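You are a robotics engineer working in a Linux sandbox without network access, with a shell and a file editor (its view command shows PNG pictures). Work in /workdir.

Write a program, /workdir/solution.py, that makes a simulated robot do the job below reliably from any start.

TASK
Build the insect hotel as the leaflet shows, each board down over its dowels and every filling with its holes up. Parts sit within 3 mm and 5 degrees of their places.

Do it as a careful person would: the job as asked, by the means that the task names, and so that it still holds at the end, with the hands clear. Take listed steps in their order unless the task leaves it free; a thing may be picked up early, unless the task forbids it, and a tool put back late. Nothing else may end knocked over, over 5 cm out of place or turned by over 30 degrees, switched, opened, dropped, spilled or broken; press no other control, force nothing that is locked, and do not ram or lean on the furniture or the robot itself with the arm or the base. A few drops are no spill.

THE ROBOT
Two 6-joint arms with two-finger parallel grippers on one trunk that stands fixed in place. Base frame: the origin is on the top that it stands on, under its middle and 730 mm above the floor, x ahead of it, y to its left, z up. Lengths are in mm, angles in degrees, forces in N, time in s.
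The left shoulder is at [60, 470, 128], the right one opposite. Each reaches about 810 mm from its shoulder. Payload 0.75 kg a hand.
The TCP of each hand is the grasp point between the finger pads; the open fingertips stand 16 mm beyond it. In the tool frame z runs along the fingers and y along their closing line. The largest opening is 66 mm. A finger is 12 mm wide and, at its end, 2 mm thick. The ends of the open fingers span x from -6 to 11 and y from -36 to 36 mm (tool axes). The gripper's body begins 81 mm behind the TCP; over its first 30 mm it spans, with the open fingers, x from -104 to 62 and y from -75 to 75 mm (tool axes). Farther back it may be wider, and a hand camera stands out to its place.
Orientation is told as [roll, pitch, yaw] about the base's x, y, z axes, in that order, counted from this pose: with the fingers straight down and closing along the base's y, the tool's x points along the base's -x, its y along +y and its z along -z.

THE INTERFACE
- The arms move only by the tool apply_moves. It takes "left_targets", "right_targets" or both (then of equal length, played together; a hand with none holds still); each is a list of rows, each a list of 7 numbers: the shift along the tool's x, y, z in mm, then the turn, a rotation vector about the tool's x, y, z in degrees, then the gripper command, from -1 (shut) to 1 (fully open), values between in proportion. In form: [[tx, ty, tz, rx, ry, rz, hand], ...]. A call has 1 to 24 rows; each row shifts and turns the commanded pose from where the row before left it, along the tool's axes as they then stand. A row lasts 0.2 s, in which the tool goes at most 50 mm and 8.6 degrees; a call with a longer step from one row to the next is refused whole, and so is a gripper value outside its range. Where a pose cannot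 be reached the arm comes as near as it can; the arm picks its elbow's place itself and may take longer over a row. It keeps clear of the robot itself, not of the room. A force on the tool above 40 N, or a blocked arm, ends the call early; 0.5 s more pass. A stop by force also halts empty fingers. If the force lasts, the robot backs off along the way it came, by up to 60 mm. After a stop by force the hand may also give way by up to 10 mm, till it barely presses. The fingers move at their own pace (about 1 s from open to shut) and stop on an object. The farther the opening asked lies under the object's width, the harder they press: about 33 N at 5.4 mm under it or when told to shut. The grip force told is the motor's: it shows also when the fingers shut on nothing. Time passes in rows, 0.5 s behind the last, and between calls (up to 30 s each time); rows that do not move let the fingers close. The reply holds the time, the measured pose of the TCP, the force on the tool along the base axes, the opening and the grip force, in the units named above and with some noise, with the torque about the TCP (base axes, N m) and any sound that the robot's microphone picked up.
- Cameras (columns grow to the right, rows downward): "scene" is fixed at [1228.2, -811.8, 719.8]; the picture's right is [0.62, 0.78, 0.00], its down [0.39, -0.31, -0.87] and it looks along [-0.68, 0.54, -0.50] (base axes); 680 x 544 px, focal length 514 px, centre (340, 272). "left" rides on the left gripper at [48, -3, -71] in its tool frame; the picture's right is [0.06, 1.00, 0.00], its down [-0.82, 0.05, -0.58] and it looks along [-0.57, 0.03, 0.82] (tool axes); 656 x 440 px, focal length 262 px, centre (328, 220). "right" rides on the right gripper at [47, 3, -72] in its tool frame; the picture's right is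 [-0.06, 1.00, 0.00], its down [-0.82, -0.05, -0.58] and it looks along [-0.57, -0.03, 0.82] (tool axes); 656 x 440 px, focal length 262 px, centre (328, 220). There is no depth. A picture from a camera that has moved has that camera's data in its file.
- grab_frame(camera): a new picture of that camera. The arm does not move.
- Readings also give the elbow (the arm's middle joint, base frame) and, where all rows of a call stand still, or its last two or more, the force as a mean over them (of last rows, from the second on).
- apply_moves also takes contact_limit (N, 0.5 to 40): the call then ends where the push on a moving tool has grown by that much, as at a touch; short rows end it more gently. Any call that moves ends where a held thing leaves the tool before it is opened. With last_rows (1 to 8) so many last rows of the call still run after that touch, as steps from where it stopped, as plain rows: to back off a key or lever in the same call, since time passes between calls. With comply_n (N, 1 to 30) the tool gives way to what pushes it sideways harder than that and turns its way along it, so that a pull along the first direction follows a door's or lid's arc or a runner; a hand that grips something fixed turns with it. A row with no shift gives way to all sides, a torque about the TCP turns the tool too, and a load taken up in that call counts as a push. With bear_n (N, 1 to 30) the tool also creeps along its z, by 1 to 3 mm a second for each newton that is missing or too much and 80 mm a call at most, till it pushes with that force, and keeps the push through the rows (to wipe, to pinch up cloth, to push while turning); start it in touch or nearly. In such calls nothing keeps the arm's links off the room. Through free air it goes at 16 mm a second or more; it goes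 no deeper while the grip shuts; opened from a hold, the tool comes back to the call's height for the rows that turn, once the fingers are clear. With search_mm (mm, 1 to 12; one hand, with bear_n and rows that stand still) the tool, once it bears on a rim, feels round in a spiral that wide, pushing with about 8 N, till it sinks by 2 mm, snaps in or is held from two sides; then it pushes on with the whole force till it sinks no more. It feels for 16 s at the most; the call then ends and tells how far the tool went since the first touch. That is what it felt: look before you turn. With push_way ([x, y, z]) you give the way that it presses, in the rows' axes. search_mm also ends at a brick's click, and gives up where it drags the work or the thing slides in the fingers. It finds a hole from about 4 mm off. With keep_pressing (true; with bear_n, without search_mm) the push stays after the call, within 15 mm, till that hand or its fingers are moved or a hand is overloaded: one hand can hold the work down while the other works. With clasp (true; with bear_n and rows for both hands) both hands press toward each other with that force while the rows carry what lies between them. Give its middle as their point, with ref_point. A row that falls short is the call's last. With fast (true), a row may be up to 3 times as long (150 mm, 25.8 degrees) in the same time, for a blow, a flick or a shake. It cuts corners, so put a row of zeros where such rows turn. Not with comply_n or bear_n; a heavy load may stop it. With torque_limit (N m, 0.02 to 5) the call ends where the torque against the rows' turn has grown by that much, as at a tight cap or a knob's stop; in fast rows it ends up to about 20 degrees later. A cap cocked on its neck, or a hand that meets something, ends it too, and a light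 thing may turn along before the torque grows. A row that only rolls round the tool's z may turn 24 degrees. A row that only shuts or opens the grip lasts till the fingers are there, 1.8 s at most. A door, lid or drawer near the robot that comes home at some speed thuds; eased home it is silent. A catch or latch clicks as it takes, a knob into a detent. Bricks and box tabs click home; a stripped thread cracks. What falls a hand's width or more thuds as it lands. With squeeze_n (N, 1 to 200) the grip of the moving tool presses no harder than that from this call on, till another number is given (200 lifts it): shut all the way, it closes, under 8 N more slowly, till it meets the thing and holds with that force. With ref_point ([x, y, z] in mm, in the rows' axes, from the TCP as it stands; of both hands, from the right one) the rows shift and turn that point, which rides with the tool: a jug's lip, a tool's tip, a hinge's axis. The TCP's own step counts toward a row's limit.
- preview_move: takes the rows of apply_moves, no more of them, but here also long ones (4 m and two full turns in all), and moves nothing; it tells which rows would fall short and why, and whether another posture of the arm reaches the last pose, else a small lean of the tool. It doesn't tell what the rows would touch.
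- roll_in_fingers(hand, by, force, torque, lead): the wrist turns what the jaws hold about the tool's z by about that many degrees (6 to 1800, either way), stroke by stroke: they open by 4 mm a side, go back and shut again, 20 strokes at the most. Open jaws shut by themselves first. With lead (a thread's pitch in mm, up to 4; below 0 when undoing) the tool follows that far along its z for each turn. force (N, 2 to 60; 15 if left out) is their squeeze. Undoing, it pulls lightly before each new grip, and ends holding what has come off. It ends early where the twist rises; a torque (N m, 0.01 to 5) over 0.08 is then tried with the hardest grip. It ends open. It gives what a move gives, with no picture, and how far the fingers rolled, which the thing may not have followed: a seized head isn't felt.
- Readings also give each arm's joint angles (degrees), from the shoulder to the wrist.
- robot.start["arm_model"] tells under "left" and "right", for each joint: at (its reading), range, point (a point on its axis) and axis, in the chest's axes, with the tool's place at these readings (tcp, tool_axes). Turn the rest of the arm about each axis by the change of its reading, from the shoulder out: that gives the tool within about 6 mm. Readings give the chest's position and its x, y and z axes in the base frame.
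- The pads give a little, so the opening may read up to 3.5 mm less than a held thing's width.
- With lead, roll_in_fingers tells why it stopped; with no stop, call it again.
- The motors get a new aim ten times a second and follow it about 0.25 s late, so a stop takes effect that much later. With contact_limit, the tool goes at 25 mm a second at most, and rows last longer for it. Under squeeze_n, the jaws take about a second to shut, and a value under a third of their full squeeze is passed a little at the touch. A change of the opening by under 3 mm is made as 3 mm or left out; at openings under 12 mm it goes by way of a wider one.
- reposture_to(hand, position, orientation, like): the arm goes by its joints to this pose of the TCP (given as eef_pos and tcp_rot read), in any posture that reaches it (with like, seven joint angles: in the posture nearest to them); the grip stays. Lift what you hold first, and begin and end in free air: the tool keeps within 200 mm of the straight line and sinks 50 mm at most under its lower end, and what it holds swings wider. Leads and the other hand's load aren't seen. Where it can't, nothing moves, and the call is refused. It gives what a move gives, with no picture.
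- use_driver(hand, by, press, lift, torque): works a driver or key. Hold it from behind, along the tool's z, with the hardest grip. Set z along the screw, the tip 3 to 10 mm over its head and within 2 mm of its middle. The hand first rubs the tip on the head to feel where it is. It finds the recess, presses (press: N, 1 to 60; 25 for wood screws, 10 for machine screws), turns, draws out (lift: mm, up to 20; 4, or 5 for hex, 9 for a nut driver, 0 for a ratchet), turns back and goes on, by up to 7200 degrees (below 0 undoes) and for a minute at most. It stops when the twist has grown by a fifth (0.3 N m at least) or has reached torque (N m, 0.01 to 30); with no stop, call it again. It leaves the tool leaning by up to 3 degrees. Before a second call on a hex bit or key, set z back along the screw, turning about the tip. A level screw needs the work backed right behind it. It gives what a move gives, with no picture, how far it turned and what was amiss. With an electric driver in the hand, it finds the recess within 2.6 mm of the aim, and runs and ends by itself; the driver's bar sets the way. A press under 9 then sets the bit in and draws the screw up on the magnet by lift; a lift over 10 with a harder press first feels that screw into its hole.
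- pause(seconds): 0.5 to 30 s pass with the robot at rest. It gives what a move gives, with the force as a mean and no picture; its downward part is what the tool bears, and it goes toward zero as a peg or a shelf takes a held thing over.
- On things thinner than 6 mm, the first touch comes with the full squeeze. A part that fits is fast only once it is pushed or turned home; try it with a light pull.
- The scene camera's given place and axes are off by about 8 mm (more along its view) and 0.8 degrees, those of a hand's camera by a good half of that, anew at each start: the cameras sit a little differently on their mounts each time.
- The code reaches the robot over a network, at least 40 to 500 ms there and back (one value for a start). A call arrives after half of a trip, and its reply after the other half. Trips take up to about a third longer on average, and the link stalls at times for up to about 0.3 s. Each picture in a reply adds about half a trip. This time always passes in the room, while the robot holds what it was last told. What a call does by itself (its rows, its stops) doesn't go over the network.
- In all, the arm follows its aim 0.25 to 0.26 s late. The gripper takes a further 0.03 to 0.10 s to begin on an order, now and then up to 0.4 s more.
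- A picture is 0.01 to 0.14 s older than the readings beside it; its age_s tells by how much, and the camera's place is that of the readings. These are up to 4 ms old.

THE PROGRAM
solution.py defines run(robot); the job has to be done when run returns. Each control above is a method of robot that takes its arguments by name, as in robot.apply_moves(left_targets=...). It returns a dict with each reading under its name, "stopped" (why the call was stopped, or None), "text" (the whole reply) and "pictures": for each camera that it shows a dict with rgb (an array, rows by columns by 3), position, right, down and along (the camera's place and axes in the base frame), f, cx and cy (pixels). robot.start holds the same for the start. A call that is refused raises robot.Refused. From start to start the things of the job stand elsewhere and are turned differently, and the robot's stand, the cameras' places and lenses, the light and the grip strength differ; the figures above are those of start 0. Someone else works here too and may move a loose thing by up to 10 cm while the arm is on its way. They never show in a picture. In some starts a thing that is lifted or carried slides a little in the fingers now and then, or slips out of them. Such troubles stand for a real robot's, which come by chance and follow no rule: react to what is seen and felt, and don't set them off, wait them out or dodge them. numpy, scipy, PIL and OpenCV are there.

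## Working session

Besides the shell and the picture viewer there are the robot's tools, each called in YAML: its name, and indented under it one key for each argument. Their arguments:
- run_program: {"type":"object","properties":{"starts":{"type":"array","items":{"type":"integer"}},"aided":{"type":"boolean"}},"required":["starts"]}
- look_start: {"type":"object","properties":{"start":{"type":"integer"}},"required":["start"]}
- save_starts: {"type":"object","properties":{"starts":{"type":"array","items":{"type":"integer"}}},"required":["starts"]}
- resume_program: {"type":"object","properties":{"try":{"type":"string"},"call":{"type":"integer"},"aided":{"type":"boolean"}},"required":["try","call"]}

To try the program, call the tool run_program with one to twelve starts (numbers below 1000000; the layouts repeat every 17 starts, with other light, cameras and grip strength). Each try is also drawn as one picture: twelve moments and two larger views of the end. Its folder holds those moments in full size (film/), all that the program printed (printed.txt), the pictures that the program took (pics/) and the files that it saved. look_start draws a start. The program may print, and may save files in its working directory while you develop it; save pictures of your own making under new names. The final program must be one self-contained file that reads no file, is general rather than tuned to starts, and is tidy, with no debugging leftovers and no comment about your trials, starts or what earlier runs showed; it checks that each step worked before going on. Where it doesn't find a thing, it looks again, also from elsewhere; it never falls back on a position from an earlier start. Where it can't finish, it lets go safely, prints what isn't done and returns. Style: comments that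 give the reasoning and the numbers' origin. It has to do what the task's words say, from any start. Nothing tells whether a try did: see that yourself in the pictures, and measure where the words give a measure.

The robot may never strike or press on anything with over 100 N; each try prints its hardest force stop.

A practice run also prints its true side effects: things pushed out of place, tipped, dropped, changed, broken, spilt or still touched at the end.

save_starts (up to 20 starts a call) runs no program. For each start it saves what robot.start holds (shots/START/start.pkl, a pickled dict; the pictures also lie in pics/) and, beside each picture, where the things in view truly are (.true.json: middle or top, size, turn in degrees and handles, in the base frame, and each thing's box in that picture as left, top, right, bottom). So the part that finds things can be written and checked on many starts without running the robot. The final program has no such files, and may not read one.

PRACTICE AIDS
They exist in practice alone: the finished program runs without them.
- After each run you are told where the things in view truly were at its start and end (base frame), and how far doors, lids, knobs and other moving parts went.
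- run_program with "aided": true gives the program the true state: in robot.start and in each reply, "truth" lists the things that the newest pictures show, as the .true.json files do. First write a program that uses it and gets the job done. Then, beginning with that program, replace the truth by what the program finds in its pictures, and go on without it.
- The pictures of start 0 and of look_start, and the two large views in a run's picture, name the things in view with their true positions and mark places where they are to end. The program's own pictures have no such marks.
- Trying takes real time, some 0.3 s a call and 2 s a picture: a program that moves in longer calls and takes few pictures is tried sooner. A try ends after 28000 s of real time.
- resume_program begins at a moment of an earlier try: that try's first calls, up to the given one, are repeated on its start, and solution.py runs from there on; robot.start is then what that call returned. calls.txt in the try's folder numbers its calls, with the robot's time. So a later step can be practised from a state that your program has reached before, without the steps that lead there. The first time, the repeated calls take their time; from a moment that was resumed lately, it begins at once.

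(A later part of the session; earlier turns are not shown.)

```bash
cd /workdir; cat src/30_vision.py src/35_parts.py
```

```text
# ---------------------------------------------------------------------------------------------
# Seeing: models of the things are fitted to the edges in the hand cameras' pictures
# ---------------------------------------------------------------------------------------------

def tint(rgb):
    """Two colour ratios and a lightly weighted brightness, as logarithms: shade moves only the last."""
    log = np.log(np.asarray(rgb, np.float32) + 6)
    return np.stack([log[..., 0] - log[..., 1], log[..., 1] - log[..., 2], 0.3 * log[..., 1]], -1)


# Typical colours of upward faces; each camera's cast is taken off by way of the bench top.
PAINT = {name: tint(rgb) for name, rgb in {
    'bench': (190, 163, 118), 'mat': (95, 108, 118), 'card': (205, 200, 190), 'back': (128, 82, 60),
    'pine': (220, 190, 135), 'red': (185, 70, 55), 'green': (70, 115, 70), 'block': (200, 150, 93),
    'brick': (195, 104, 72), 'sleeve': (175, 131, 80), 'cane': (135, 115, 68), 'bark': (65, 50, 38),
    'grain': (222, 192, 133), 'finger': (45, 44, 44)}.items()}


def strokes(a, b, step):
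    """Evenly spaced points of a segment, each with the segment's direction."""
    a, b = np.array(a, float), np.array(b, float)
    n = max(1, round(norm(b - a) / step))
    return [(a + (b - a) * (i + 0.5) / n, unit(b - a)) for i in range(n)]


class Solid:
    """A convex body: its bounding planes, their colours and points along its edges."""

    def __init__(self, points, paint, top=None, step=4.0):
        hull = ConvexHull(points)
        self.points = hull.points[hull.vertices]
        self.centre = self.points.mean(0)
        self.radius = norm(self.points - self.centre, axis=1).max()
        self.planes = hull.equations[np.unique(hull.equations.round(4), axis=0, return_index=True)[1]]
        self.tints = np.where(abs(self.planes[:, 2:3]) > 0.99, PAINT[top or paint], PAINT[paint])
        edges = []
        for f, corners in enumerate(hull.simplices):
            for k, g in enumerate(hull.neighbors[f]):
                n1, n2 = hull.equations[[f, g], :3]
                if g > f and n1 @ n2 < 0.9999:
                    edges += [(*s, n1, n2) for s in strokes(*hull.points[np.delete(corners, k)], step)]
        self.edges = np.array(edges)


def prism(outline, z0, z1, paint, **options):
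    return Solid([(x, y, z) for x, y in outline for z in (z0, z1)], paint, **options)


def rectangle(length, width):
    return np.array([(1, 1), (-1, 1), (-1, -1), (1, -1)]) * [length / 2, width / 2]


def circle(radius, n, centre=(0, 0)):
    a = np.arange(n) * 2 * np.pi / n
    return radius * np.c_[np.cos(a), np.sin(a)] + centre


class Shape:
    """Solids, the middles of holes in a top or bottom, and drawn edges: (point, direction, normal, change of tint)."""

    def __init__(self, solids, drawn=(), hulls=None, holes=()):
        self.solids, self.hulls, self.holes = solids, hulls or solids, np.reshape(holes, (-1, 3))
        self.foot = np.array([p for s in solids[:1] for p in s.points if p[2] < 1])
        self.drawn = np.array(drawn).reshape(-1, 4, 3)
        self.edges = np.concatenate([s.edges for s in solids] + [np.zeros((0, 4, 3))])


class Thing:
    def __init__(self, shape, T, kind=None):
        self.shape, self.T, self.kind = shape, T, kind


def depth_in(things, points, reach=30):
    """How deep each point lies in the things; negative outside them, and told only within reach."""
    deepest = np.full(len(points), -float(reach))
    for thing in things:
        local = place(inv(thing.T), points)
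        for solid in thing.shape.hulls:
            near = norm(local - solid.centre, axis=1) < solid.radius + reach
            if near.any():
                depth = -(local[near] @ solid.planes[:, :3].T + solid.planes[:, 3]).max(1)
                deepest[near] = np.maximum(deepest[near], depth)
    return deepest


def sample(image, uv):
    grid = uv.astype(np.float32).reshape(len(uv), -1, 2)
    found = cv2.remap(image, grid, None, cv2.INTER_LINEAR, borderMode=cv2.BORDER_REPLICATE)
    return found.reshape(uv.shape[:-1] + image.shape[2:])


class View:
    """A picture with the true place of its camera and the part of it that the fingers hide."""

    def __init__(self, picture, T, balance=0.0):
        self.rgb = np.asarray(picture['rgb'], np.float32)
        self.f, self.c = picture['f'], np.array([picture['cx'], picture['cy']]) - 0.5
        self.T, self.balance = T, balance
        self.hidden = np.zeros(self.rgb.shape[:2], np.uint8)

    def hide(self, points):
        uv = np.clip(self.project(points)[0], -5000, 5000)
        outline = cv2.convexHull(uv.round().astype(np.int32))
        cv2.fillConvexPoly(self.hidden, outline, 1)
        cv2.polylines(self.hidden, [outline], True, 1, 9)

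    def project(self, points):
        q = place(inv(self.T), points)
        return self.c + self.f * q[..., :2] / np.maximum(q[..., 2:], 1.0), q[..., 2]

    def shows(self, uv, depth):
        h, w = self.hidden.shape
        inside = (depth > 12) & (uv > 3).all(-1) & (uv < [w - 4, h - 4]).all(-1)
        at = np.where(inside[..., None], uv, 0).round().astype(int)
        return inside & (self.hidden[at[..., 1], at[..., 0]] == 0)

    def cast(self, things, uv):
        """Depth and tint that the model predicts at these pixels."""
        rays = np.c_[(uv - self.c) / self.f, np.ones(len(uv))] @ self.T[:3, :3].T
        depth = self.T[2, 3] / np.maximum(-rays[:, 2], 1e-3)
        colour = np.tile(PAINT['bench'], (len(uv), 1))
        for thing in things:
            eye, local = place(inv(thing.T), self.T[:3, 3]), rays @ thing.T[:3, :3]
            ways = unit(local)
            for solid in thing.shape.solids:
                to = solid.centre - eye
                near = np.flatnonzero(to @ to - (ways @ to)**2 < solid.radius**2)
                slope = local[near] @ solid.planes[:, :3].T
                t = -(solid.planes[:, :3] @ eye + solid.planes[:, 3]) / np.where(abs(slope) < 1e-9, 1e-9, slope)
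                enter = np.where(slope < 0, t, -1e9)
                face, enter = enter.argmax(1), enter.max(1)
                hit = (enter < np.where(slope < 0, 1e9, t).min(1)) & (enter > 0) & (enter < depth[near])
                depth[near[hit]] = enter[hit]
                # The light comes from above: a wall is about a third darker than a top.
                shade = 0.12 * (solid.planes[face[hit], :3] @ thing.T[2, :3] - 1)
                colour[near[hit]] = solid.tints[face[hit]] + np.outer(shade, Z)
        return depth, colour

    def marks(self, thing, others):
        """The thing's edge points that should show: model point, pixel, normal, change of tint."""
        edges, drawn = thing.shape.edges, thing.shape.drawn
        eye = place(inv(thing.T), self.T[:3, 3])
        front1, front2 = (((eye - edges[:, 0]) * edges[:, k]).sum(1) > 0 for k in (2, 3))
        sharp = (edges[:, 2] * edges[:, 3]).sum(1) < 0.6
        edges = edges[(front1 != front2) | (front1 & front2 & sharp)]
        drawn = drawn[(unit(eye - drawn[:, 0]) * drawn[:, 2]).sum(1) > 0.3]
        both = np.concatenate([edges, drawn])
        uv, depth = self.project(place(thing.T, both[:, 0]))
        keep = np.flatnonzero(self.shows(uv, depth))
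        both, uv, depth = both[keep], uv[keep], depth[keep]
        along = unit(self.project(place(thing.T, both[:, 0] + 0.1 * both[:, 1]))[0] - uv)
        across = along[:, ::-1] * [1, -1]
        far, colour = self.cast([thing, *others], np.concatenate([uv, uv + 1.5 * across, uv - 1.5 * across]))
        colour = colour.reshape(3, -1, 3)
        change = np.where((keep < len(edges))[:, None], colour[1] - colour[2], both[:, 3])
        good = (far[:len(uv)] > depth - 0.7) & (norm(change, axis=1) > 0.04)
        return both[good, 0], uv[good], across[good], change[good]

    def holes(self, thing, others):
        """For each hole that should show, whether it is darker than the face around it."""
        holes = thing.shape.holes
        facing = unit(place(inv(thing.T), self.T[:3, 3]) - holes)[:, 2] * np.where(holes[:, 2] > 1, 1, -1)
        ring = np.pad(np.r_[circle(1.5, 4), circle(5.3, 8)], ((0, 0), (0, 1)))
        uv, depth = self.project(place(thing.T, holes[:, None] + ring))
        # A hole has to be some pixels across to be told.
        keep = self.shows(uv, depth).all(1) & (5 * facing * self.f / np.maximum(depth[:, 0], 1) > 1.8)
        if not keep.any():
            return np.zeros(0, bool)
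        light = np.sort(sample(self.rgb, uv[keep]).sum(2)[:, :4])[:, 0], sample(self.rgb, uv[keep]).sum(2)[:, 4:]
        free = self.cast(others, uv[keep, 0])[0] > depth[keep, 0] - 1
        return (light[0] < 0.75 * np.median(light[1], 1))[free]

    def seek(self, uv, across, change, radius):
        """For each mark, how far across it the best edge with the expected change of tint lies."""
        t = np.arange(-radius - 2, radius + 2.01, 0.5)
        line = uv[:, None] + t[None, :, None] * across[:, None]
        along = (across[:, ::-1] * [1, -1])[:, None]
        profile = sum(sample(self.rgb, line + k * along) for k in (-1, 0, 1)) / 3
        tints = tint(profile)
        step = tints[:, 8:] - tints[:, :-8]
        slope = norm(profile[:, 5:-3] - profile[:, 3:-5], axis=2)
        t = t[4:-4]
        agree = np.clip((unit(step) * unit(change)[:, None]).sum(2), 0, 1)**2
        size = np.minimum(norm(step, axis=2) / norm(change, axis=1)[:, None], 1)
        peak = np.zeros(slope.shape, bool)
        peak[:, 1:-1] = (slope[:, 1:-1] >= slope[:, 2:]) & (slope[:, 1:-1] >= slope[:, :-2])
        score = peak * np.sqrt(slope) * agree * size * np.exp(-0.5 * (t / radius)**2)
        i, j = np.arange(len(uv)), np.clip(score.argmax(1), 1, len(t) - 2)
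        before, top, after = slope[i, j - 1], slope[i, j], slope[i, j + 1]
        return t[j] + 0.25 * (after - before) / np.maximum(2 * top - before - after, 1e-3), score[i, j] > 0.8


class Fit:
    """Fits a thing's pose to its edges in some views.

    spread says how far the pose may be off, along and about its own axes. The result is the pose T,
    its information matrix, the number of marks that should show, those found and their share.
    """

    def __init__(self, thing, views, others, spread, radii=(8, 4, 2.5, 2), prior=None):
        others = [o for o in others if o is not thing]
        prior = thing.T if prior is None else prior
        trial, pull = Thing(thing.shape, thing.T), np.diag(1 / np.square(spread))
        self.T, self.info, self.count, self.share = thing.T, np.zeros((6, 6)), 0, 0.0
        self.found = np.zeros((0, 3))
        for radius in radii:
            found, self.count = [], 0
            for view in views:
                points, uv, across, change = view.marks(trial, others)
                if len(points):
                    t, ok = view.seek(uv, across, change, radius)
                    found.append((view, points[ok], (uv + t[:, None] * across)[ok], across[ok]))
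                    self.count += len(points)
            if not found:
                return
            for scale in np.array([0.5, 0.25, 0.25]) * radius:
                miss, slopes = (np.concatenate(part) for part in zip(*(self.misses(trial.T, *f) for f in found)))
                # Neighbouring marks share their errors, so each counts as good to 0.6 px only.
                weights = 1 / (1 + (miss / scale)**2) / max(0.6, scale)**2
                self.info = slopes.T @ (weights[:, None] * slopes)
                push = slopes.T @ (weights * miss) + pull @ offset(trial.T, prior)
                trial.T = nudged(trial.T, np.linalg.solve(self.info + pull, push))
        self.found = np.concatenate([points for _, points, *_ in found])[abs(miss) < 1.0]
        self.T, self.share = trial.T, len(self.found) / self.count

    @staticmethod
    def misses(T, view, points, uv, across):
        seen, depth = view.project(place(T, points))
        pulled = np.c_[across * view.f, -(across * (seen - view.c)).sum(1)] / depth[:, None]
        pulled = pulled @ view.T[:3, :3].T @ T[:3, :3]
        return ((uv - seen) * across).sum(1), np.c_[pulled, np.radians(np.cross(points, pulled))]


# ---------------------------------------------------------------------------------------------
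# The kit. Sizes were measured on the parts; each shape has its origin in the middle of its foot.
# The hotel's frame lies under the middle cross board, on the bench, with y towards the gable.
# ---------------------------------------------------------------------------------------------

THICK = 12.0            # of all boards; the dowels stand as high again
MAT = 9.0               # the height of the two mats on which the parts stand
RACK, TRAY = rectangle(256, 286), rectangle(256, 256)
BOARDS = {'side': (131.4, 55, 'pine'), 'cross': (118, 55, 'pine'), 'divider': (52, 55, 'pine'),
          'ceiling': (144, 55, 'red'), 'long roof': (130.2, 64, 'green'), 'short roof': (117.5, 64, 'green')}
# The leaflet's steps 2 to 6: the places of each step's boards.
WALLS = [[('side', flat(x, -6, 90, THICK)) for x in (-66, 66)],
         [('cross', flat(0, y, 0, THICK)) for y in (-66, 0)],
         [('divider', flat(0, y, 90, THICK)) for y in (-33, 33)],
         [('ceiling', flat(0, 66, 0, THICK))],
         [('long roof', flat(-41.7, 111.9, 45, THICK)), ('short roof', flat(46.25, 107.35, -45, THICK))]]
BASE = [[(-79.4, -77.8), (79.4, -77.8), (79.4, 69.5), (-79.4, 69.5)],
        [(-79.9, 52), (79.9, 52), (97.6, 69.5), (0, 167.4), (-97.6, 69.5)]]
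BASE_OUTLINE = [BASE[0][0], BASE[0][1], *BASE[1][1:], BASE[1][0]]


def dowels(kind, T):
    """A board's two dowels stand 13 mm from its ends."""
    return place(T, np.outer([-1, 1], X) * (BOARDS[kind][0] / 2 - 13))[:, :2]


def dowel(at):
    rings = ((3.1, THICK), (3.1, 21.7), (1.9, 2 * THICK))
    return Solid([(*p, z) for r, z in rings for p in circle(r, 12, at)], 'pine')


def grid(xs, ys, z):
    return [(x, y, z) for x in xs for y in ys]


SIZES = {kind: np.array([length, THICK, height]) for kind, (length, height, _) in BOARDS.items()}
SIZES.update(block=np.array([53.0, 53, 50]), brick=np.array([53.0, 26, 50]),
             reeds=np.array([26.0, 26, 50]), log=np.array([54.0, 54, 50]))
ROUND = ('reeds', 'log')
SHAPES = {kind: Shape([prism(rectangle(length, THICK), 0, height, paint, step=3)],
                      holes=np.c_[dowels(kind, np.eye(4)), [0, 0]])
          for kind, (length, height, paint) in BOARDS.items()}
SHAPES.update(
    block=Shape([prism(rectangle(53, 53), 0, 50, 'block', step=3)], holes=grid((-16.5, 0, 16.5), (-16.5, 0, 16.5), 50)),
    brick=Shape([prism(rectangle(53, 26), 0, 50, 'brick', step=3)], holes=grid((-18.2, -6.1, 6.1, 18.2), (-5.5, 5.5), 50)),
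    reeds=Shape([prism(circle(13, 20), 0, 50, 'sleeve', top='cane', step=3)]),
    # The log's bark is 1 mm thick, so its bright top is a little smaller than the log.
    log=Shape([Solid([(*p, z) for r, z in ((27, 0), (27, 48), (26, 50)) for p in circle(r, 32)], 'bark', 'grain', 3.5)],
              holes=[(0, 0, 50)]))


def moved(solid, T):
    copy = Solid.__new__(Solid)
    copy.points, copy.centre = place(T, solid.points), place(T, solid.centre)
    copy.radius, copy.tints = solid.radius, solid.tints
    normals = solid.planes[:, :3] @ T[:3, :3].T
    copy.planes = np.c_[normals, solid.planes[:, 3] - normals @ T[:3, 3]]
    copy.edges = solid.edges @ T[:3, :3].T + np.outer([1, 0, 0, 0], T[:3, 3])
    return copy


def hotel_shape(built):
    """The back board with the parts that are built in, and the dowels that are still bare."""
    solids = [prism(outline, 0, THICK, 'back') for outline in BASE]
    solids += [moved(solid, part.T) for part in built for solid in part.shape.solids]
    solids += [dowel(at) for step in WALLS for kind, T in step for at in dowels(kind, T)
               if depth_in(built, [(*at, 18)])[0] < 0]
    return Shape(solids)


BARE = hotel_shape([])
# The leaflet is a 420 x 295 mm card that leans back by 32 degrees over a flap on the bench.
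LEAN = rot('Y', -32) @ Z
CARD = [y * Y + h * LEAN + t * (rot('Y', -32) @ X) for y in (-210, 210) for h in (0, 295) for t in (0, -3)]
FLAP = [(x, y, z) for x in (-2, -184) for y in (-210, 210) for z in (0, 2)]
LEAFLET = Shape([Solid(CARD, 'card', step=10), Solid(FLAP, 'card', step=10)], hulls=[Solid(CARD + FLAP, 'card', step=99)])

# A finger, with y counted from its inner face: the three straight edges that its camera sees
# against the room, and two hulls that cover all of it.
FINGER_EDGES = [[(8.33, 2.19, 16.73), (16.85, 17.83, -22.92)], [(-1.43, 0, 16.68), (8.22, 0, 16.56)],
                [(-18.04, 4.25, -33.96), (-1.33, 0, 16.86)]]
FINGER_HULLS = [[(8.3, 0, 16.7), (8.3, 2.2, 16.7), (-1.4, 0, 16.8), (-1.4, 2.2, 16.8), (20, 4.4, -39),
                 (20, 23.5, -37), (-23.5, 5.5, -50), (-20, 24, -50)],
                [(20, 4.4, -39), (23, 28, -40), (21, 34, -52), (12, 95, -56), (-40, 95, -50), (-40, 5.5, -56)]]


def both_fingers(points, gap):
    return [(np.array(points) + gap / 2 * Y) * (1, side, 1) for side in (1, -1)]


def finger_edges(gap):
    drawn = []
    for edge in FINGER_EDGES:
        for side, ends in zip((1, -1), both_fingers(edge, gap)):
            drawn += [(p, d, unit(MOUNT['left'][:3, 3] - p), side * np.array([0.05, 0.08, 0.3]))
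                      for p, d in strokes(*ends, 2.0)]
    return Shape([], drawn)


class Stance:
    """A way in which a part rests: the patch of it that shows from above, and the poses that look so."""

    def __init__(self, kind, R):
        size, solid = SIZES[kind], SHAPES[kind].solids[0]
        length, width, height = abs(R @ size)
        self.kind, self.upright = kind, R[2, 2] > 0.5
        self.outline, self.height, self.period = rectangle(length, width), height, 180
        self.tint = solid.tints[(solid.planes[:, :3] @ R[2]).argmax()]
        if kind in ROUND and self.upright:
            self.outline, self.period = circle(length / 2, 12), 1
        elif kind in ROUND:
            self.height = height / 2
        rest = pose(height / 2 * Z - R @ (size[2] / 2 * Z), R)
        if self.upright:
            self.rests = [rest, pose(height * Z, rot('X', 180))]
        else:
            self.rests = [flat(0, 0, yaw) @ rest for yaw in range(0, 360, 90 if abs(length - width) < 5 else 180)]


STANCES = [Stance(kind, R) for kind, size in SIZES.items()
           for R in [np.eye(3), rot('YZ', (90, 90)), rot('Y', 90)][:2 if size[0] == size[1] else 3]]
```

```bash
cd /workdir; cat src/40_find.py
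```

```text
# ---------------------------------------------------------------------------------------------
# Finding things anywhere: the pictures are laid flat at the height of a thing's top, where that
# top has its true outline and the same place in all of them.
# ---------------------------------------------------------------------------------------------

class Plan:
    """A square patch of the bench as a grid; columns run along x and rows along y."""

    def __init__(self, centre, span, cell):
        self.cell, self.corner = cell, np.array(centre[:2], float) - span
        steps = np.arange(0, 2 * span, cell)
        self.xy = np.dstack(np.meshgrid(steps, steps)) + self.corner

    def tints(self, view, z):
        uv, depth = view.project(np.dstack([self.xy, np.full(self.xy.shape[:2], z)]))
        return tint(sample(view.rgb, uv)) - np.float32(view.balance), view.shows(uv, depth)

    def cells(self, xy):
        return (np.asarray(xy)[..., :2] - self.corner) / self.cell


def unlike(tints, paint):
    """Distance from a paint in the colour ratios, in units of their usual scatter."""
    ratios = (PAINT[paint] if isinstance(paint, str) else paint)[:2]
    return norm(tints[..., :2] - ratios, axis=-1) / (0.04 + 0.1 * norm(ratios))


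def colour_cast(view, centre):
    """The commonest colour around the work, nearest to that of wood, is the bench's."""
    tints, seen = Plan(centre, 350, 4).tints(view, 0)
    tints, mode = tints[seen], PAINT['bench']
    for width in [0.12] * 4 + [0.04] * 8:
        weights = np.exp(-0.5 * (norm(tints[:, :2] - mode[:2], axis=1) / width)**2) + 1e-12
        mode = np.average(tints, 0, weights)
    return mode - PAINT['bench']


def evidence(plan, views, stance, ground):
    """Maps of how surely each cell has the colour of this top, and an edge of it facing each of 16 ways."""
    paint, z, inside, edges, count = stance.tint, ground + stance.height, 0, 0, 0.5
    # A flat top is lit better than what lies beside it; the other tops are darker than the bench.
    light = 20 if stance.kind not in ROUND or paint[2] > PAINT['bench'][2] else -10
    ways = circle(1, 16).astype(np.float32)
    for view in views:
        tints, seen = plan.tints(view, z)
        seen = cv2.erode(seen.astype(np.uint8), np.ones((3, 3))).astype(np.float32)
        distance = unlike(cv2.GaussianBlur(tints, (0, 0), 0.7), paint)
        field = cv2.GaussianBlur(light * tints[..., 2] - np.minimum(distance, 4), (0, 0), 0.8)
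        slope = np.dstack([cv2.Sobel(field, cv2.CV_32F, *d) for d in ((1, 0), (0, 1))]) / -8
        size = norm(slope, axis=2, keepdims=True) + 1e-6
        edges = edges + seen[..., None] * np.minimum(size / 0.3, 1) * np.maximum(slope @ ways.T / size, 0)**6
        inside = inside + seen * np.exp(-0.5 * (distance / 1.5)**2)
        count = count + seen
    return inside / count, np.moveaxis(edges / count[..., None], 2, 0).copy()


def spot(plan, maps, stance, most):
    """The best matches of a stance's outline in the maps: (score, x, y, yaw)."""
    pad = int(norm(stance.outline, axis=1).max() / plan.cell) + 2
    inside, edges = np.pad(maps[0], pad), np.pad(maps[1], ((0, 0), (pad, pad), (pad, pad)))
    n = len(plan.xy)

    def read(image, point):
        column, row = np.round(point[:2] / plan.cell).astype(int) + pad
        return image[row:row + n, column:column + n]

    corners = np.c_[stance.outline, np.zeros(len(stance.outline))]
    sides = list(zip(corners, np.roll(corners, -1, 0)))
    best, best_yaw = np.zeros((n, n)), np.zeros((n, n))
    for yaw in np.arange(0, stance.period, 100 / pad):
        R, rim, fill = rot('z', yaw), 0, 0
        for a, b in sides:
            # All sides weigh alike, so that a board's short ends tell its length.
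            marks = strokes(R @ a, R @ b, max(norm(b - a) / 6, 5))
            facing = edges[round((bearing(marks[0][1]) - 90) / 22.5) % 16]
            rim = rim + sum(read(facing, p) for p, _ in marks) / len(marks)
            fill = fill + read(inside, R @ (0.35 * a + 0.35 * b)) + read(inside, R @ (0.45 * a + 0.1 * b))
        score = rim * fill / (2 * len(sides)**2)
        best_yaw[score > best] = yaw
        best = np.maximum(best, score)
    peaks = np.argwhere((best == cv2.dilate(best, np.ones((7, 7)))) & (best > 0.04))
    found = [(best[r, c], *plan.xy[r, c], best_yaw[r, c]) for r, c in peaks]
    return sorted(found, reverse=True)[:most]


def stamped(plan, votes, outline, yaws):
    """The poses, best first, at which an outline has the most votes inside and the fewest around it."""
    outline = np.pad(outline, ((0, 0), (0, 1)))
    middle, found = outline.mean(0), []
    half = int(norm(outline - middle, axis=1).max() / plan.cell) + 5
    for yaw in yaws:
        R, stamp = rot('z', yaw), np.zeros((2 * half + 1,) * 2, np.uint8)
        cv2.fillPoly(stamp, [(((outline - middle) @ R.T)[:, :2] / plan.cell + half).round().astype(np.int32)], 1)
        score = cv2.filter2D(votes, -1, 2.0 * stamp - cv2.dilate(stamp, np.ones((9, 9))), borderType=cv2.BORDER_CONSTANT)
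        row, column = np.unravel_index(score.argmax(), score.shape)
        found.append((score.max(), flat(*plan.xy[row, column] - (R @ middle)[:2], yaw)))
    peaks = [f for i, f in enumerate(found) if f[0] >= max(found[i - 1][0], found[(i + 1) % len(found)][0])]
    return [T for _, T in sorted(peaks, key=lambda f: -f[0])]


def find_base(view, centre):
    """The back board in a single picture whose camera may be some degrees off."""
    plan = Plan(centre, 330, 5)
    tints, seen = plan.tints(view, THICK)
    brown = (unlike(tints, 'back') < 1.6) & (tints[..., 2] < PAINT['bench'][2] - 0.08)
    fits = [Fit(Thing(BARE, T), [view], [], (30, 30, 30, 4, 4, 8), (14, 10, 6, 4, 2.5, 2))
            for T in stamped(plan, seen * (2.0 * brown - 1), BASE_OUTLINE, range(0, 360, 6))[:3]]
    return max(fits, key=lambda fit: fit.share * min(fit.count, 150))


def mat_votes(plan, views):
    """For each cell, from -1 where it shows the bench to 1 where it shows a blue-grey mat."""
    blue = bench = 0
    for view in views:
        tints, seen = plan.tints(view, MAT)
        blue = blue + (seen & (unlike(tints, 'mat') < 2.2) & (tints[..., 2] < PAINT['bench'][2]))
        bench = bench + (seen & (unlike(tints, 'bench') < 1.5))
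    return (2 * blue - bench) / np.maximum(2 * blue + bench, 1)


def spot_mats(views, centre):
    """Roughly where the two mats lie, from the robot's right to its left."""
    plan = Plan(centre, 560, 5)
    share = np.maximum(mat_votes(plan, views), 0)
    for view in views:
        # The boards hide much of their mat, so the green of the roof boards counts for it too.
        tints, seen = plan.tints(view, 40)
        share += 3 / len(views) * (seen & (unlike(tints, 'green') < 2.2))
    share = cv2.GaussianBlur(share, (0, 0), 20)
    share[norm(plan.xy - centre[:2], axis=2) > 450] = 0
    places = []
    for _ in range(2):
        places.append(np.r_[plan.xy[np.unravel_index(share.argmax(), share.shape)], 0])
        share[norm(plan.xy - places[-1][:2], axis=2) < 350] = -1
    return sorted(places, key=lambda p: p[1])


def find_mat(views, centre, outline):
    plan = Plan(centre, 300, 4)
    mat = Thing(Shape([prism(outline, 0, MAT, 'mat', step=8)]),
                stamped(plan, mat_votes(plan, views), outline, range(0, 180, 3))[0], 'mat')
    fit = Fit(mat, views, [], (6, 6, 0.1, 0.01, 0.01, 3), (10, 6, 4))
    mat.T = fit.T
    return mat if fit.share > 0.15 else None


def fit_fingers(picture, mount, gap):
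    """How the camera truly sits on the tool, from the outline of the fingers."""
    high = pose(1000 * Z)
    view, fingers = View(picture, high @ mount), Thing(finger_edges(gap), high)
    points, _, across, change = view.marks(fingers, [])
    light = cv2.GaussianBlur(tint(view.rgb)[..., 2], (0, 0), 2.5)
    slope = np.dstack([cv2.Sobel(light, cv2.CV_32F, *d) for d in ((1, 0), (0, 1))])
    sideways = np.arange(-10, 10.1, 0.8)
    shifts = np.stack(np.meshgrid(sideways, sideways, np.arange(-20, 21, 2)), -1).reshape(-1, 3) @ mount[:3, :3].T
    uv = view.project(place(high, points) + shifts[:, None])[0]
    score = np.clip((sample(slope, uv) * across).sum(2) * np.sign(change[:, 2]), -0.15, 0.15).mean(1)
    fingers.T = shifted(high, shifts[score.argmax()])
    fit = Fit(fingers, [view], [], (5, 5, 5, 0.4, 0.4, 0.4), (6, 4, 2.5), prior=high)
    fit.T = inv(view.T) @ fit.T
    return fit


def whitener(info, shift, angle):
    """Scales a twist to units of its error, given a fit's information and what the model leaves out."""
    covariance = inv(info + 1e-4 * np.eye(6)) + np.diag(np.repeat([shift, angle], 3)**2)
    return inv(np.linalg.cholesky(covariance))


def calibrate(arms, sightings, hotel):
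    """Sets the arms' joint offsets and camera mounts so that all sightings of the hotel agree.

    A sighting is (arm, joint readings, the hotel's pose in the camera's frame, information).
    Returns the hotel's pose and each sighting's misfit in units of its error.
    """
    scales = [whitener(info, 0.5, 0.12) for *_, info in sightings]
    finger_scales = [whitener(arm.fingers.info, 0.1, 0.02) for arm in arms]

    def unpack(x):
        for arm, part in zip(arms, x[3:].reshape(-1, 12)):
            arm.offsets, arm.mount = part[:6], nudged(MOUNT[arm.side], part[6:])
        return flat(*x[:3])

    def misfits(x):
        T = unpack(x)
        rows = [scale @ offset(seen, inv(arm.pose_at(q) @ arm.mount) @ T)
                for (arm, q, seen, _), scale in zip(sightings, scales)]
        rows += [scale @ offset(arm.fingers.T, inv(arm.mount)) for arm, scale in zip(arms, finger_scales)]
        # The readings are some degrees off, the mounts some millimetres and tenths of a degree.
        return np.r_[np.ravel(rows), (x[3:].reshape(-1, 12) / ([2] * 6 + [2.6, 2.6, 5] + [0.35] * 3)).ravel()]

    x = np.r_[hotel[:2, 3], bearing(hotel[:, 0]),
              np.ravel([np.r_[arm.offsets, offset(MOUNT[arm.side], arm.mount)] for arm in arms])]
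    x = least_squares(misfits, x, loss='soft_l1', f_scale=2, max_nfev=25).x
    return unpack(x), misfits(x)[:6 * len(sightings)].reshape(-1, 6)


def overlap(a, b):
    """How far two things reach into each other."""
    def core(thing):
        solid = thing.shape.solids[0]
        return place(thing.T, np.concatenate([solid.centre + k * (solid.edges[::3, 0] - solid.centre) for k in (0.5, 1)]))
    if norm(a.T[:2, 3] - b.T[:2, 3]) > 260:
        return -100.0
    return max(depth_in([a], core(b)).max(), depth_in([b], core(a)).max())


class Reading:
    """One explanation of what stands at a place, judged in each picture by its edges and its holes."""

    def __init__(self, kind, T, views, others):
        self.thing = thing = Thing(SHAPES[kind], T, kind)
        lean = 1.5 if kind in BOARDS else 5
        thing.T = Fit(thing, views, others, (4, 4, 3, lean, lean, 4), (5, 3, 2)).T
        # The cameras' places are a little off, each in its own way.
        fits = [Fit(thing, [view], others, (1, 1, 1, 0.3, 0.3, 0.3), (3, 2)) for view in views]
        found = np.concatenate([fit.found for fit in fits])
        self.count = sum(fit.count for fit in fits)
        self.share = len(found) / max(self.count, 1)
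        self.holes = np.concatenate([view.holes(thing, others) for view in views])
        self.worth = 2 * len(found) - self.count + 10 * (2 * self.holes.sum() - len(self.holes))
        # Boards of a kind differ in nothing but their length, so both ends have to show.
        self.whole = all((found[:, 0] * end > 0.45 * SIZES[kind][0]).sum() > 3 for end in (1, -1)) or kind not in BOARDS
        foot = place(thing.T, thing.shape.solids[0].points)[:, 2].min()
        self.good = self.share > 0.6 and self.count > 25 and self.whole and -6 < foot < MAT + 7


def readings(stance, T, views, others):
    """The best explanation by a stance: any way round, and if need be leaning, as on a mat's edge."""
    def best(poses):
        return max((Reading(stance.kind, P, views, others) for P in poses), key=lambda reading: reading.worth)
    reading = best([T @ stance.rests[0]])
    if stance.upright and stance.kind not in BOARDS and 0.3 < reading.share < 0.85:
        top = place(T, stance.height * Z)
        leaning = best([twisted(T, np.r_[0, 0, 0, T[:3, :2] @ way, ], top) for way in circle(14, 4)])
        reading = max(reading, leaning, key=lambda r: r.worth)
    if reading.share > 0.35 and len(SHAPES[stance.kind].holes) and not (len(reading.holes) and reading.holes.all()):
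        base = reading.thing.T @ inv(stance.rests[0])
        reading = max(reading, best([base @ rest for rest in stance.rests]), key=lambda r: r.worth)
    return reading


def survey(views, wanted, known, centre, span):
    """Finds up to wanted[kind] parts of each kind that are not among the known things."""
    plan, maps, guesses = Plan(centre, span, 2), {}, []
    mats = [thing for thing in known if thing.kind == 'mat']
    solid = [thing for thing in known if thing.kind != 'mat']
    for stance in STANCES:
        for ground in (0, MAT) if wanted.get(stance.kind) else ():
            key = tuple(stance.tint), ground + stance.height
            if key not in maps:
                maps[key] = evidence(plan, views, stance, ground)
            for score, x, y, yaw in spot(plan, maps[key], stance, 8):
                on_mat = depth_in(mats, [(x, y, MAT / 2)])[0] > 0 or depth_in(mats, place(
                    flat(x, y, yaw), np.c_[stance.outline, [MAT / 2] * len(stance.outline)])).mean() > 0
                if not mats or on_mat == (ground > 0):
                    T = flat(x, y, yaw, ground)
                    guesses.append((score, stance, T, Thing(SHAPES[stance.kind], T @ stance.rests[0])))
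    guesses.sort(key=lambda guess: -guess[0])
    found = []
    while guesses:
        # The best guess competes with those that would take its place.
        first = guesses[0]
        rivals = [g for g in guesses if g[0] > 0.5 * first[0] and overlap(g[3], first[3]) > 4][:5]
        guesses = [g for g in guesses[1:] if all(g is not rival for rival in rivals)]
        options = [readings(stance, T, views, found + known) for _, stance, T, _ in rivals]
        options = [r for r in options if r.good and all(overlap(r.thing, other) < 2.5 for other in found + solid)]
        if options:
            reading = max(options, key=lambda r: r.worth)
            found.append(reading.thing)
            reading.thing.score = (first[0], reading.share, reading.count, reading.worth)
            guesses = [g for g in guesses if overlap(g[3], reading.thing) < 4]
        if all(sum(thing.kind == kind for thing in found) >= n for kind, n in wanted.items()):
            break
    return found


def find_leaflet(views, centre):
    """The pose that puts the leaflet's white margin on white, and the bench around it on wood."""
    margin = [y * Y + 10 * LEAN for y in np.linspace(-200, 200, 9)] + [y * Y + 285 * LEAN for y in (-130, 0, 130)]
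    margin += [y * Y + h * LEAN for y in (-200, 200) for h in (40, 90, 150, 220, 280)]
    around = [y * Y + 12 * X for y in np.linspace(-200, 200, 9)]
    around += [y * Y + h * LEAN for y in (-225, 225) for h in (0, 20, 50)]
    tests = []
    for view in views:
        tints = cv2.GaussianBlur(tint(view.rgb), (0, 0), 1.5) - view.balance
        white = (unlike(tints, 'card') < 2.2) & (tints[..., 2] > PAINT['bench'][2] - 0.12)
        sign = cv2.GaussianBlur(np.float32(white) - (unlike(tints, 'bench') < 1.5), (0, 0), 2)
        tests += [(view, margin, sign), (view, around, -sign)]
    grid = np.pad(Plan(centre, 300, 12).xy.reshape(-1, 1, 2), ((0, 0), (0, 0), (0, 1)))
    found = []
    for yaw in range(-90, 91, 3):
        score = 0
        for view, points, sign in tests:
            uv, depth = view.project(grid + place(flat(0, 0, yaw), points))
            score = score + (sample(sign, uv) * view.shows(uv, depth)).sum(1)
        found.append((score.max(), flat(*grid[score.argmax(), 0, :2], yaw)))
    score, T = max(found, key=lambda f: f[0])
    return Thing(LEAFLET, T, 'leaflet') if score > 15 else None
```

```bash
cd /workdir; cat src/50_move.py src/60_job.py
```

```text
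# ---------------------------------------------------------------------------------------------
# Moving an arm
# ---------------------------------------------------------------------------------------------

# Friction lets each joint trail its command by about this many degrees, whichever way it turns.
PLAY = np.array([0.22, 1.25, 0.55, 0.35, 0.45, 0.3])
# How stiff the joints are, in N mm a degree.
STIFFNESS = np.array([750, 1500, 3000, 200, 600, 200])
# The gripper's body as the task describes it, and the post in the middle of the robot.
BODY = np.array([(x, y, z) for x in np.linspace(-104, 62, 11) for y in np.linspace(-75, 75, 9) for z in (-81, -111)])
POST = Thing(Shape([prism(circle(52, 8), 0, 110, 'finger'), prism(circle(25, 8), 0, 900, 'finger', step=300)]), np.eye(4))


def finger_cloud():
    """Points all over a finger: its blade tapers from the carriage to the tip."""
    tip, root = np.array(FINGER_HULLS[0])[[0, 1, 3, 2]], np.array(FINGER_HULLS[0])[[4, 5, 7, 6]]
    rings = [tip + k * (root - tip) for k in (0, 0.08, 0.17, 0.28, 0.4, 0.55, 0.7, 0.85, 1)]
    carriage = [(x, y, z) for x in (-24, 0, 23) for y in (5, 20, 34) for z in (-50, -68)] + [(23, 28, -40)]
    return np.concatenate(rings + [(r + np.roll(r, 1, 0)) / 2 for r in rings] + [carriage])


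FINGER = finger_cloud()


class Trouble(Exception):
    """A step did not work."""


class Arm:
    """One arm, moved in true coordinates: its readings are corrected by what its camera saw."""

    def __init__(self, robot, side):
        self.robot, self.side = robot, side
        self.offsets = np.zeros(6)          # true joint angles minus read ones
        self.mount = MOUNT[side].copy()     # true place of the camera on the tool
        self.fingers = None                 # the fit of the fingers that this place rests on
        self.balance = np.zeros(3)          # this camera's colour cast
        self.way = np.zeros(6)              # the way in which each joint turned last
        self.gap = WIDE                     # commanded opening
        self.held = None                    # the thing in the fingers, posed in the tool's frame
        self.read(robot.start)
        self.aim = self.q.copy()            # commanded joint angles
        self.told_mount = inv(self.T) @ camera_pose(robot.start['pictures'][side])

    def read(self, reply):
        # The pose is told ten times as finely as the joint angles, so they are derived from it.
        R = rot('ZYX', reply[self.side + '_tcp_rot'][::-1]) @ DOWN
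        self.q = joints(self.side, pose(reply[self.side + '_eef_pos'], R))
        self.opening = reply[self.side + '_opening']
        self.force = np.array(reply[self.side + '_ft_force'])

    def pose_at(self, q):
        return limb(self.side, q + self.offsets)[2]

    def joints_for(self, T):
        return joints(self.side, T) - self.offsets

    @property
    def T(self):
        return self.pose_at(self.q)

    def heading(self, point):
        return bearing(np.asarray(point)[:2] - SHOULDER[self.side][:2])

    def reaches(self, *poses):
        return all(((LOWEST < q) & (q < HIGHEST)).all() for q in map(self.joints_for, poses))

    def clearance(self, q, things, gap=None, load=False):
        """The least distance of hand, links and, if asked, the held thing from the things and the bench."""
        elbow, wrist, T = limb(self.side, q + self.offsets)
        points = [BODY, *both_fingers(FINGER, self.gap if gap is None else gap)]
        if load and self.held:
            points.append(place(self.held.T, self.held.shape.edges[::3, 0]))
        points = place(T, np.concatenate(points))
        # The links as balls. The upper arm runs straight up to its crank, 60 mm behind the elbow.
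        crank = SHOULDER[self.side] + 300 * rot('ZY', (q + self.offsets)[:2])[:, 2]
        balls = np.concatenate([np.linspace(SHOULDER[self.side], crank, 12)[3:], np.linspace(elbow, wrist, 8),
                                np.linspace(wrist, T[:3, 3], 5)[1:2]])
        radii = np.array([28] * 7 + [45, 50, 58, 45] + [35] * 5 + [42, 42])
        depth = depth_in(things, np.concatenate([points, balls]), 100)
        return min(points[:, 2].min(), -depth[:len(points)].max(), (-depth[len(points):] - radii).min())

    def send(self, aims, **options):
        """Commands these joint angles one after the other; tells why the arm stopped, if it did."""
        rows, here = [], limb(self.side, self.aim)[2]
        for aim in aims:
            size = twist_to(here, limb(self.side, aim)[2])
            # A row may go 50 mm and 8.6 degrees.
            parts = int(max(norm(size[:3]) / 44, norm(size[3:]) / 7.5, abs(aim - self.aim).max() / 9)) + 1
            for q in np.linspace(self.aim, aim, parts + 1)[1:]:
                there = limb(self.side, q)[2]
                rows.append([*map(float, offset(here, there)), float(2 * self.gap / WIDE - 1)])
                here = there
            self.aim = np.array(aim)
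        for first in range(0, len(rows), 24):
            reply = self.robot.apply_moves(**{self.side + '_targets': rows[first:first + 24]}, **options)
            self.read(reply)
            stopped = reply['stopped'] or ('out of reach' if 'out of reach' in reply['text'] else None)
            if stopped:
                self.way, self.aim = np.zeros(6), self.q.copy()
                return stopped
        return None

    def follow(self, path, rest=1, touching=False, push=None):
        """Leads the joints along a path, commanding each ahead by its play and by what a push needs."""
        aims, last = [], self.q
        for q in path:
            self.way = np.where(abs(q - last) > 0.02, np.sign(q - last), self.way)
            if not aims and not touching and abs(last + PLAY * self.way - self.aim).max() > 0.1:
                aims.append(last + PLAY * self.way)
            aims.append(q + PLAY * self.way + (0 if push is None else self.bend(q, push)))
            last = q
        stopped = self.send(aims + aims[-1:] * rest)
        if not touching:
            # Rows are relative, so the command is tied to the reading again whenever the arm is free.
            self.aim = self.q + PLAY * self.way
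        return stopped

    def bend(self, q, force):
        """How far the joints give way when the tool pushes with this force."""
        tip = self.pose_at(q)[:3, 3]
        levers = np.degrees([self.pose_at(q + 0.1 * e)[:3, 3] - tip for e in np.eye(6)]) / 0.1
        return levers @ force / STIFFNESS

    def line(self, A, B, step=30.0):
        twist = twist_to(A, B)
        n = int(max(norm(twist[:3]) / step, norm(twist[3:]) / (step / 5))) + 1
        return [self.joints_for(twisted(A, twist * (i + 1) / n)) for i in range(n)]

    def swing(self, a, b):
        twist = twist_to(self.pose_at(a), self.pose_at(b))
        n = int(max(norm(twist[:3]) / 36, norm(twist[3:]) / 6.3, abs(b - a).max() / 8)) + 1
        return list(np.linspace(a, b, n + 1)[1:])

    def slide(self, T, step=15.0, **options):
        """Goes straight to a pose."""
        stopped = self.follow(self.line(self.T, T, step), **options)
        if stopped:
            raise Trouble(f'the {self.side} arm stopped: {stopped}')

    def rise(self, height, step=20.0):
        """Lifts the tool straight up; where the reach ends, the whole arm turns up about its shoulder."""
        path = [self.q]
        for z in np.linspace(0, height, int(height / step) + 2)[1:]:
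            T = shifted(self.T, z * Z)
            if self.reaches(T):
                path.append(self.joints_for(T))
            else:
                short = T[2, 3] - self.pose_at(path[-1])[2, 3]
                path.append(path[-1] - np.eye(6)[1] * np.degrees(short / norm((T[:3, 3] - SHOULDER[self.side])[:2])))
        return self.follow(path[1:])

    def travel(self, T, things, rest=2):
        """Swings to a pose, with the arm raised on the way by as much as it takes to stay clear."""
        a, b = self.q, self.joints_for(T)
        margin = min(20, self.clearance(a, things, load=True) - 1, self.clearance(b, things, load=True) - 1)
        routes = []
        for lift in (0, 4, 8, 14, 22, 32, 45):
            up = np.eye(6)[1] * lift
            stops = [a, b] if lift == 0 else [a, np.maximum(a - up, LOWEST), np.maximum(b - up, LOWEST), b]
            path = [q for u, v in zip(stops, stops[1:]) for q in self.swing(u, v)]
            routes.append((min(self.clearance(q, things, load=True) for q in path), path))
            if routes[-1][0] >= margin:
                break
        room, path = max(routes, key=lambda route: route[0])
        if room < min(margin, 3) - 3:
            raise Trouble(f'no clear way for the {self.side} arm')
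        stopped = self.follow(path, rest)
        if stopped:
            raise Trouble(f'the {self.side} arm stopped: {stopped}')

    def settle(self, T, within=0.4, onward=-Z, tries=5):
        """Comes to rest exactly at a pose, with every joint's play taken up for going on this way.

        As on a machine tool, each try backs off and comes in alike, so the last miss can be taken off.
        """
        goal = self.joints_for(T)
        going = self.joints_for(shifted(T, 10 * onward)) - goal
        way = np.where(abs(going) > 0.05, np.sign(going), np.where(self.way == 0, 1, self.way))
        back = way * (0.15 + 0.35 * PLAY)
        for _ in range(tries):
            if self.miss(T) < within and (self.way == way).all():
                break
            stopped = self.follow([goal - back, goal - back, goal - back / 2, goal], rest=2)
            if stopped:
                raise Trouble(f'the {self.side} arm stopped: {stopped}')
        return self.miss(T)

    def miss(self, T):
        """How far the held thing's foot, or else the fingertips, are from where T puts them; height counts less."""
        points = place(self.held.T, self.held.shape.foot) if self.held else TIP[None]
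        return norm((place(self.T, points) - place(T, points)) * [1, 1, 0.3], axis=1).max()

    def grip(self, gap):
        self.gap = gap
        self.send([self.aim])

    def snap(self):
        """A picture, and the joint readings that go with it."""
        picture = self.robot.grab_frame(camera=self.side)['pictures'][self.side]
        self.q = joints(self.side, camera_pose(picture) @ inv(self.told_mount))
        return picture, self.q, self.opening

    def view(self, picture, q, opening):
        T = self.pose_at(q)
        view = View(picture, T @ self.mount, self.balance)
        for hull in FINGER_HULLS:
            for points in both_fingers(hull, opening):
                view.hide(place(T, points))
        return view

    def look(self):
        return self.view(*self.snap())

    def vantage(self, target, distance, things, swing=0, tilt=0, spin=0):
        """The pose nearest to the wish from which the target shows just above the fingertips."""
        wishes = itertools.product((0, 8, 16, 24, 32, 40), (1, 0.6, 0.2), (1, 1.25, 1.6, 2))
        for more, part, times in sorted(wishes, key=lambda w: w[0] + 30 * (1 - w[1]) + 60 * (w[2] - 1)):
            R = rot('ZYZ', (self.heading(target) + part * swing, 180 - tilt - more, spin))
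            T = pose(target - R @ place(self.mount, times * distance * unit((0, -0.25, 1))), R)
            if self.reaches(T) and self.clearance(self.joints_for(T), things, load=True) > 25:
                return T
        return None


# ---------------------------------------------------------------------------------------------
# The job
# ---------------------------------------------------------------------------------------------

MIDDLE = np.array([0, 32, 0])       # of the smallest circle round the back board
FLIP = flat(0, 0, 180)


def refit(thing, views, others, spread, radii=(10, 6, 3, 2)):
    """Fits a thing where it is expected; if that fails, from guesses around that place too."""
    best = Fit(thing, views, others, spread, radii)
    others = [o for o in others if o is not thing]
    for times in (1.5, 3):
        if best.share > 0.6:
            break
        for twist in np.r_[np.diag(spread), -np.diag(spread)] * times:
            if abs(twist).max() >= 2:
                fit = Fit(Thing(thing.shape, nudged(thing.T, twist)), views, others, spread, radii)
                if fit.share * min(fit.count, best.count + 5) > (best.share + 0.03) * best.count:
                    best = fit
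    return best


class Job:
    def __init__(self, robot):
        self.robot = robot
        self.left, self.right = Arm(robot, 'left'), Arm(robot, 'right')
        self.hotel = self.leaflet = None
        self.mats, self.loose = [], []
        self.built = []             # the parts that are in place, posed in the hotel's frame

    def scene(self, *without):
        things = [self.hotel, self.leaflet, POST, *self.mats, *self.loose]
        return [thing for thing in things if thing and thing not in without]

    def middle(self):
        return place(self.hotel.T, MIDDLE)

    # --- Getting to know the bench ---

    def high(self, arm, heading, radius=400):
        """A pose above everything on the bench, with the upper arm upright."""
        return tool(SHOULDER[arm.side] * [1, 1, 0] + rot('Z', heading) @ (radius, 0, 315), heading, -4)

    def park(self, arm):
        arm.travel(self.high(arm, 15 if arm is self.left else -15, 330), self.scene(), rest=0)

    def sight(self, arm, shot, guess=None):
        """The hotel as one picture shows it, in the form that calibrate takes."""
        view = arm.view(*shot)
        if guess is None:
            fit = find_base(view, (450, 0))
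        else:
            fit = refit(self.hotel, [view], self.scene(), (8, 8, 8, 2, 2, 2), (12, 8, 4, 2.5, 2))
        return (arm, shot[1], inv(view.T) @ fit.T, fit.info) if fit.share > 0.5 and fit.count > 100 else None

    def prepare(self):
        """Finds the back board, learns from it how arms and cameras truly stand, and maps the bench."""
        arms, shots, sightings = [self.right, self.left], [], []
        for arm in arms:
            arm.rise(max(0, 330 - arm.T[2, 3]))
            for aside in (0, -14, 14, -28, 28):
                arm.travel(self.high(arm, arm.heading((450, 0)) + aside), [POST])
                shots.append((arm, arm.snap()))
                arm.fingers = fit_fingers(shots[-1][1][0], MOUNT[arm.side], arm.opening)
                arm.mount = inv(arm.fingers.T)
                arm.balance = colour_cast(arm.view(*shots[-1][1]), (450, 0))
                sighting = self.sight(*shots[-1])
                if sighting:
                    sightings.append(sighting)
                    break
            else:
                raise Trouble('the back board is not to be seen')
            self.park(arm)
        self.hotel = Thing(BARE, calibrate(arms, sightings, arm.pose_at(sighting[1]) @ arm.mount @ sighting[2])[0], 'hotel')
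        picture = self.robot.grab_frame(camera='scene')['pictures']['scene']
        room = View(picture, camera_pose(picture))
        room.balance = colour_cast(room, self.middle())
        views = [arm.view(*shot) for arm, shot in shots]
        self.leaflet = find_leaflet(views + [room], self.middle() - 170 * X)
        for arm in arms[::-1]:
            # Views that differ in distance, direction and wrist angles tell the joints' offsets apart.
            for distance, swing, tilt, spin in ((330, 40, 10, 0), (200, 50, 25, 0), (170, 0, 35, 25), (200, -50, 25, 0),
                                                (330, -40, 10, 0), (300, 0, 40, -25)):
                T = arm.vantage(self.middle(), distance, self.scene() + self.clutter(), swing, tilt, spin)
                if T is not None:
                    arm.travel(T, self.scene() + self.clutter())
                    shots.append((arm, arm.snap()))
                    sightings += filter(None, [self.sight(*shots[-1], self.hotel.T)])
            # In the mean of the pictures the fingers stand out against an even ground.
            pictures = [shot[0] for owner, shot in shots if owner is arm]
            mean = dict(pictures[0], rgb=np.mean([picture['rgb'] for picture in pictures], 0))
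            arm.fingers = fit_fingers(mean, MOUNT[arm.side], arm.opening)
            self.hotel.T, self.misfits = calibrate(arms, sightings, self.hotel.T)
            if arm is self.left:
                self.park(arm)
        self.sightings = sightings
        views = [arm.view(*shot) for arm, shot in shots]
        self.places = spot_mats(views + [room], self.middle())
        if self.leaflet:
            self.leaflet.T = Fit(self.leaflet, views, self.scene(), (10, 10, 1, 0.3, 0.3, 3), (12, 8, 5, 3)).T

    def clutter(self):
        """Stands in for parts that have not been found yet: none is higher than this slab."""
        return [Thing(Shape([prism(rectangle(2000, 2000), 0, 70, 'bench', step=2000)]), flat(0, 0, 0))]

    def search(self, arm, wanted, centre):
        """Looks over the bench around a place, from ever more sides, till the wanted parts are found."""
        views, found, things = [], [], self.scene() + self.clutter()
        looks = [(0, 0, -30), (50, 45, 0), (-50, -45, 0), (0, 0, 80), (110, 0, -110), (-110, 0, -110),
                 (130, 20, 60), (-130, -20, 60)]
        for count, (aside, swing, beyond) in enumerate(looks, 1):
            target = centre * [1, 1, 0] + rot('Z', arm.heading(centre)) @ (beyond, aside, 30)
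            T = arm.vantage(target, 360, things, swing)
            if T is not None:
                arm.travel(T, things)
                views.append(arm.look())
            if count >= 4 and views:
                mat = find_mat(views, centre)
                if mat:
                    self.mats = [other for other in self.mats if norm(other.T[:3, 3] - mat.T[:3, 3]) > 200] + [mat]
                found = survey(views, wanted, self.scene(), mat.T[:3, 3] if mat else centre, 260)
                if all(sum(thing.kind == kind for thing in found) >= n for kind, n in wanted.items()):
                    break
        self.loose += found

    # --- Boards ---

    def board_grips(self, kind):
        """Ways to pinch a board's top edge, near enough to its end for the camera to see that end."""
        length, height, _ = BOARDS[kind]
        for tilt in (20, 25, 15, 30, 10, 35, 5, 0, 40, 45):
            for inset in (28, 36):
                yield tilt, tool(np.array([inset - length / 2, 0, height - 15]), 0, tilt)

    def plan_board(self, arm, thing, goal):
        """The grip, the thing's and the goal's end-for-end turn, and the roll at the rack, that all fit."""
        scene = self.scene()
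        for roll in (0, 6, -6, 12, -12, 18, -18, 24, -24):
            for tilt, grip in self.board_grips(thing.kind):
                lean = twisted(grip, np.r_[0, 0, 0, roll, 0, 0], place(grip, TIP))
                picks = [T for T in (np.eye(4), FLIP) if self.feasible(arm, thing.T @ T @ lean, 26, 40, self.scene(thing))]
                puts = [T for T in (np.eye(4), FLIP) if picks and self.feasible(arm, self.hotel.T @ goal @ T @ grip, 20, 60, scene)]
                if puts:
                    def twist(T):
                        return abs(arm.joints_for(T)[5])
                    return (grip, lean, min(picks, key=lambda T: twist(thing.T @ T @ lean)),
                            min(puts, key=lambda T: twist(self.hotel.T @ goal @ T @ grip)))
        return None

    def feasible(self, arm, T, gap, above, things, room=2.5):
        return arm.reaches(T, shifted(T, above * Z)) and arm.clearance(arm.joints_for(T), things, gap) > room

    def take_board(self, arm, thing, grip, lean):
        arm.gap = 26
        arm.travel(shifted(thing.T @ lean, 40 * Z), self.scene())
        fit = refit(thing, [arm.look()], self.scene(), (3, 3, 2, 0.7, 0.7, 2))
        if fit.share < 0.45:
            raise Trouble('the board is not where it was')
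        thing.T = fit.T
        T = thing.T @ lean
        arm.slide(shifted(T, 22 * Z))
        arm.settle(shifted(T, 22 * Z), 1.5, tries=2)
        arm.slide(T, 8)
        arm.settle(T, 1.5, tries=1)
        slip = offset(inv(lean), inv(arm.T) @ thing.T) * [1, 0, 1, 0, 1, 0]
        arm.grip(0)
        if not 7 < arm.opening < 15:
            raise Trouble('the fingers missed the board')
        self.loose.remove(thing)
        arm.held = Thing(thing.shape, nudged(inv(grip), slip), thing.kind)
        arm.rise(85)

    def watch(self, arm, spread):
        """Measures the held part and the hotel in one picture."""
        view = arm.look()
        part = Thing(arm.held.shape, arm.T @ arm.held.T)
        fit = refit(part, [view], self.scene(), spread, (14, 8, 4, 2.5))
        if fit.share < 0.4:
            raise Trouble('the held part does not show as it should')
        part.T = fit.T
        arm.held.T = inv(arm.T) @ fit.T
        fit = refit(self.hotel, [view], self.scene() + [part], (2, 2, 1.5, 0.4, 0.4, 0.7))
        if fit.share < 0.4:
            raise Trouble('the hotel is not where it was')
        self.hotel.T = fit.T

    def put_board(self, arm, goal):
        def at(lift, aside=np.zeros(3)):
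            return self.hotel.T @ shifted(goal, lift * Z + aside) @ inv(arm.held.T)
        arm.travel(at(75), self.scene())
        self.watch(arm, (3, 1, 3, 2, 3, 1))
        arm.slide(at(60))
        arm.settle(at(60), 0.5)
        self.watch(arm, (1, 0.5, 1, 1, 1, 0.5))
        arm.settle(at(60), 0.5)
        arm.slide(at(17), 8)
        self.watch(arm, (1, 0.5, 1, 1, 1, 0.5))
        arm.settle(at(17), 0.4)
        self.watch(arm, (1, 0.5, 1, 1, 1, 0.5))
        arm.settle(at(17), 0.4)
        arm.slide(at(-3), 3, touching=True, rest=3)
        print('seated', offset(self.hotel.T @ goal, arm.T @ arm.held.T), arm.force)
        self.watch(arm, (1, 0.5, 1, 1, 1, 0.5))
        print('seated', offset(self.hotel.T @ goal, arm.T @ arm.held.T), arm.force)
        for push in (4, 8):
            arm.follow([arm.q], touching=True, rest=4, push=-push * Z)
            print('pushed', push, offset(self.hotel.T @ goal, arm.T @ arm.held.T), arm.force)
        arm.follow([arm.q], touching=True)
        arm.grip(22)
        part, arm.held = arm.held, None
        arm.rise(50)
        part.T = self.hotel.T @ goal
        view = arm.look()
        self.hotel.T = refit(self.hotel, [view], self.scene() + [part], (2, 2, 1.5, 0.4, 0.4, 0.7)).T
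        part.T = self.hotel.T @ goal
        fit = refit(part, [view], self.scene(), (1, 1, 5, 2, 3, 1))
        print('result', offset(part.T, fit.T), fit.share)
        part.T = goal
        self.built.append(part)
        self.hotel.shape = hotel_shape(self.built)

    def fit_board(self, kind, goal):
        arm = self.right
        for thing in sorted((t for t in self.loose if t.kind == kind), key=lambda t: norm(t.T[:3, 3] - SHOULDER['right'])):
            plan = self.plan_board(arm, thing, goal)
            if plan:
                grip, lean, pick, put = plan
                thing.T = thing.T @ pick
                self.take_board(arm, thing, grip, lean)
                self.put_board(arm, goal @ put)
                return True
        return False
```

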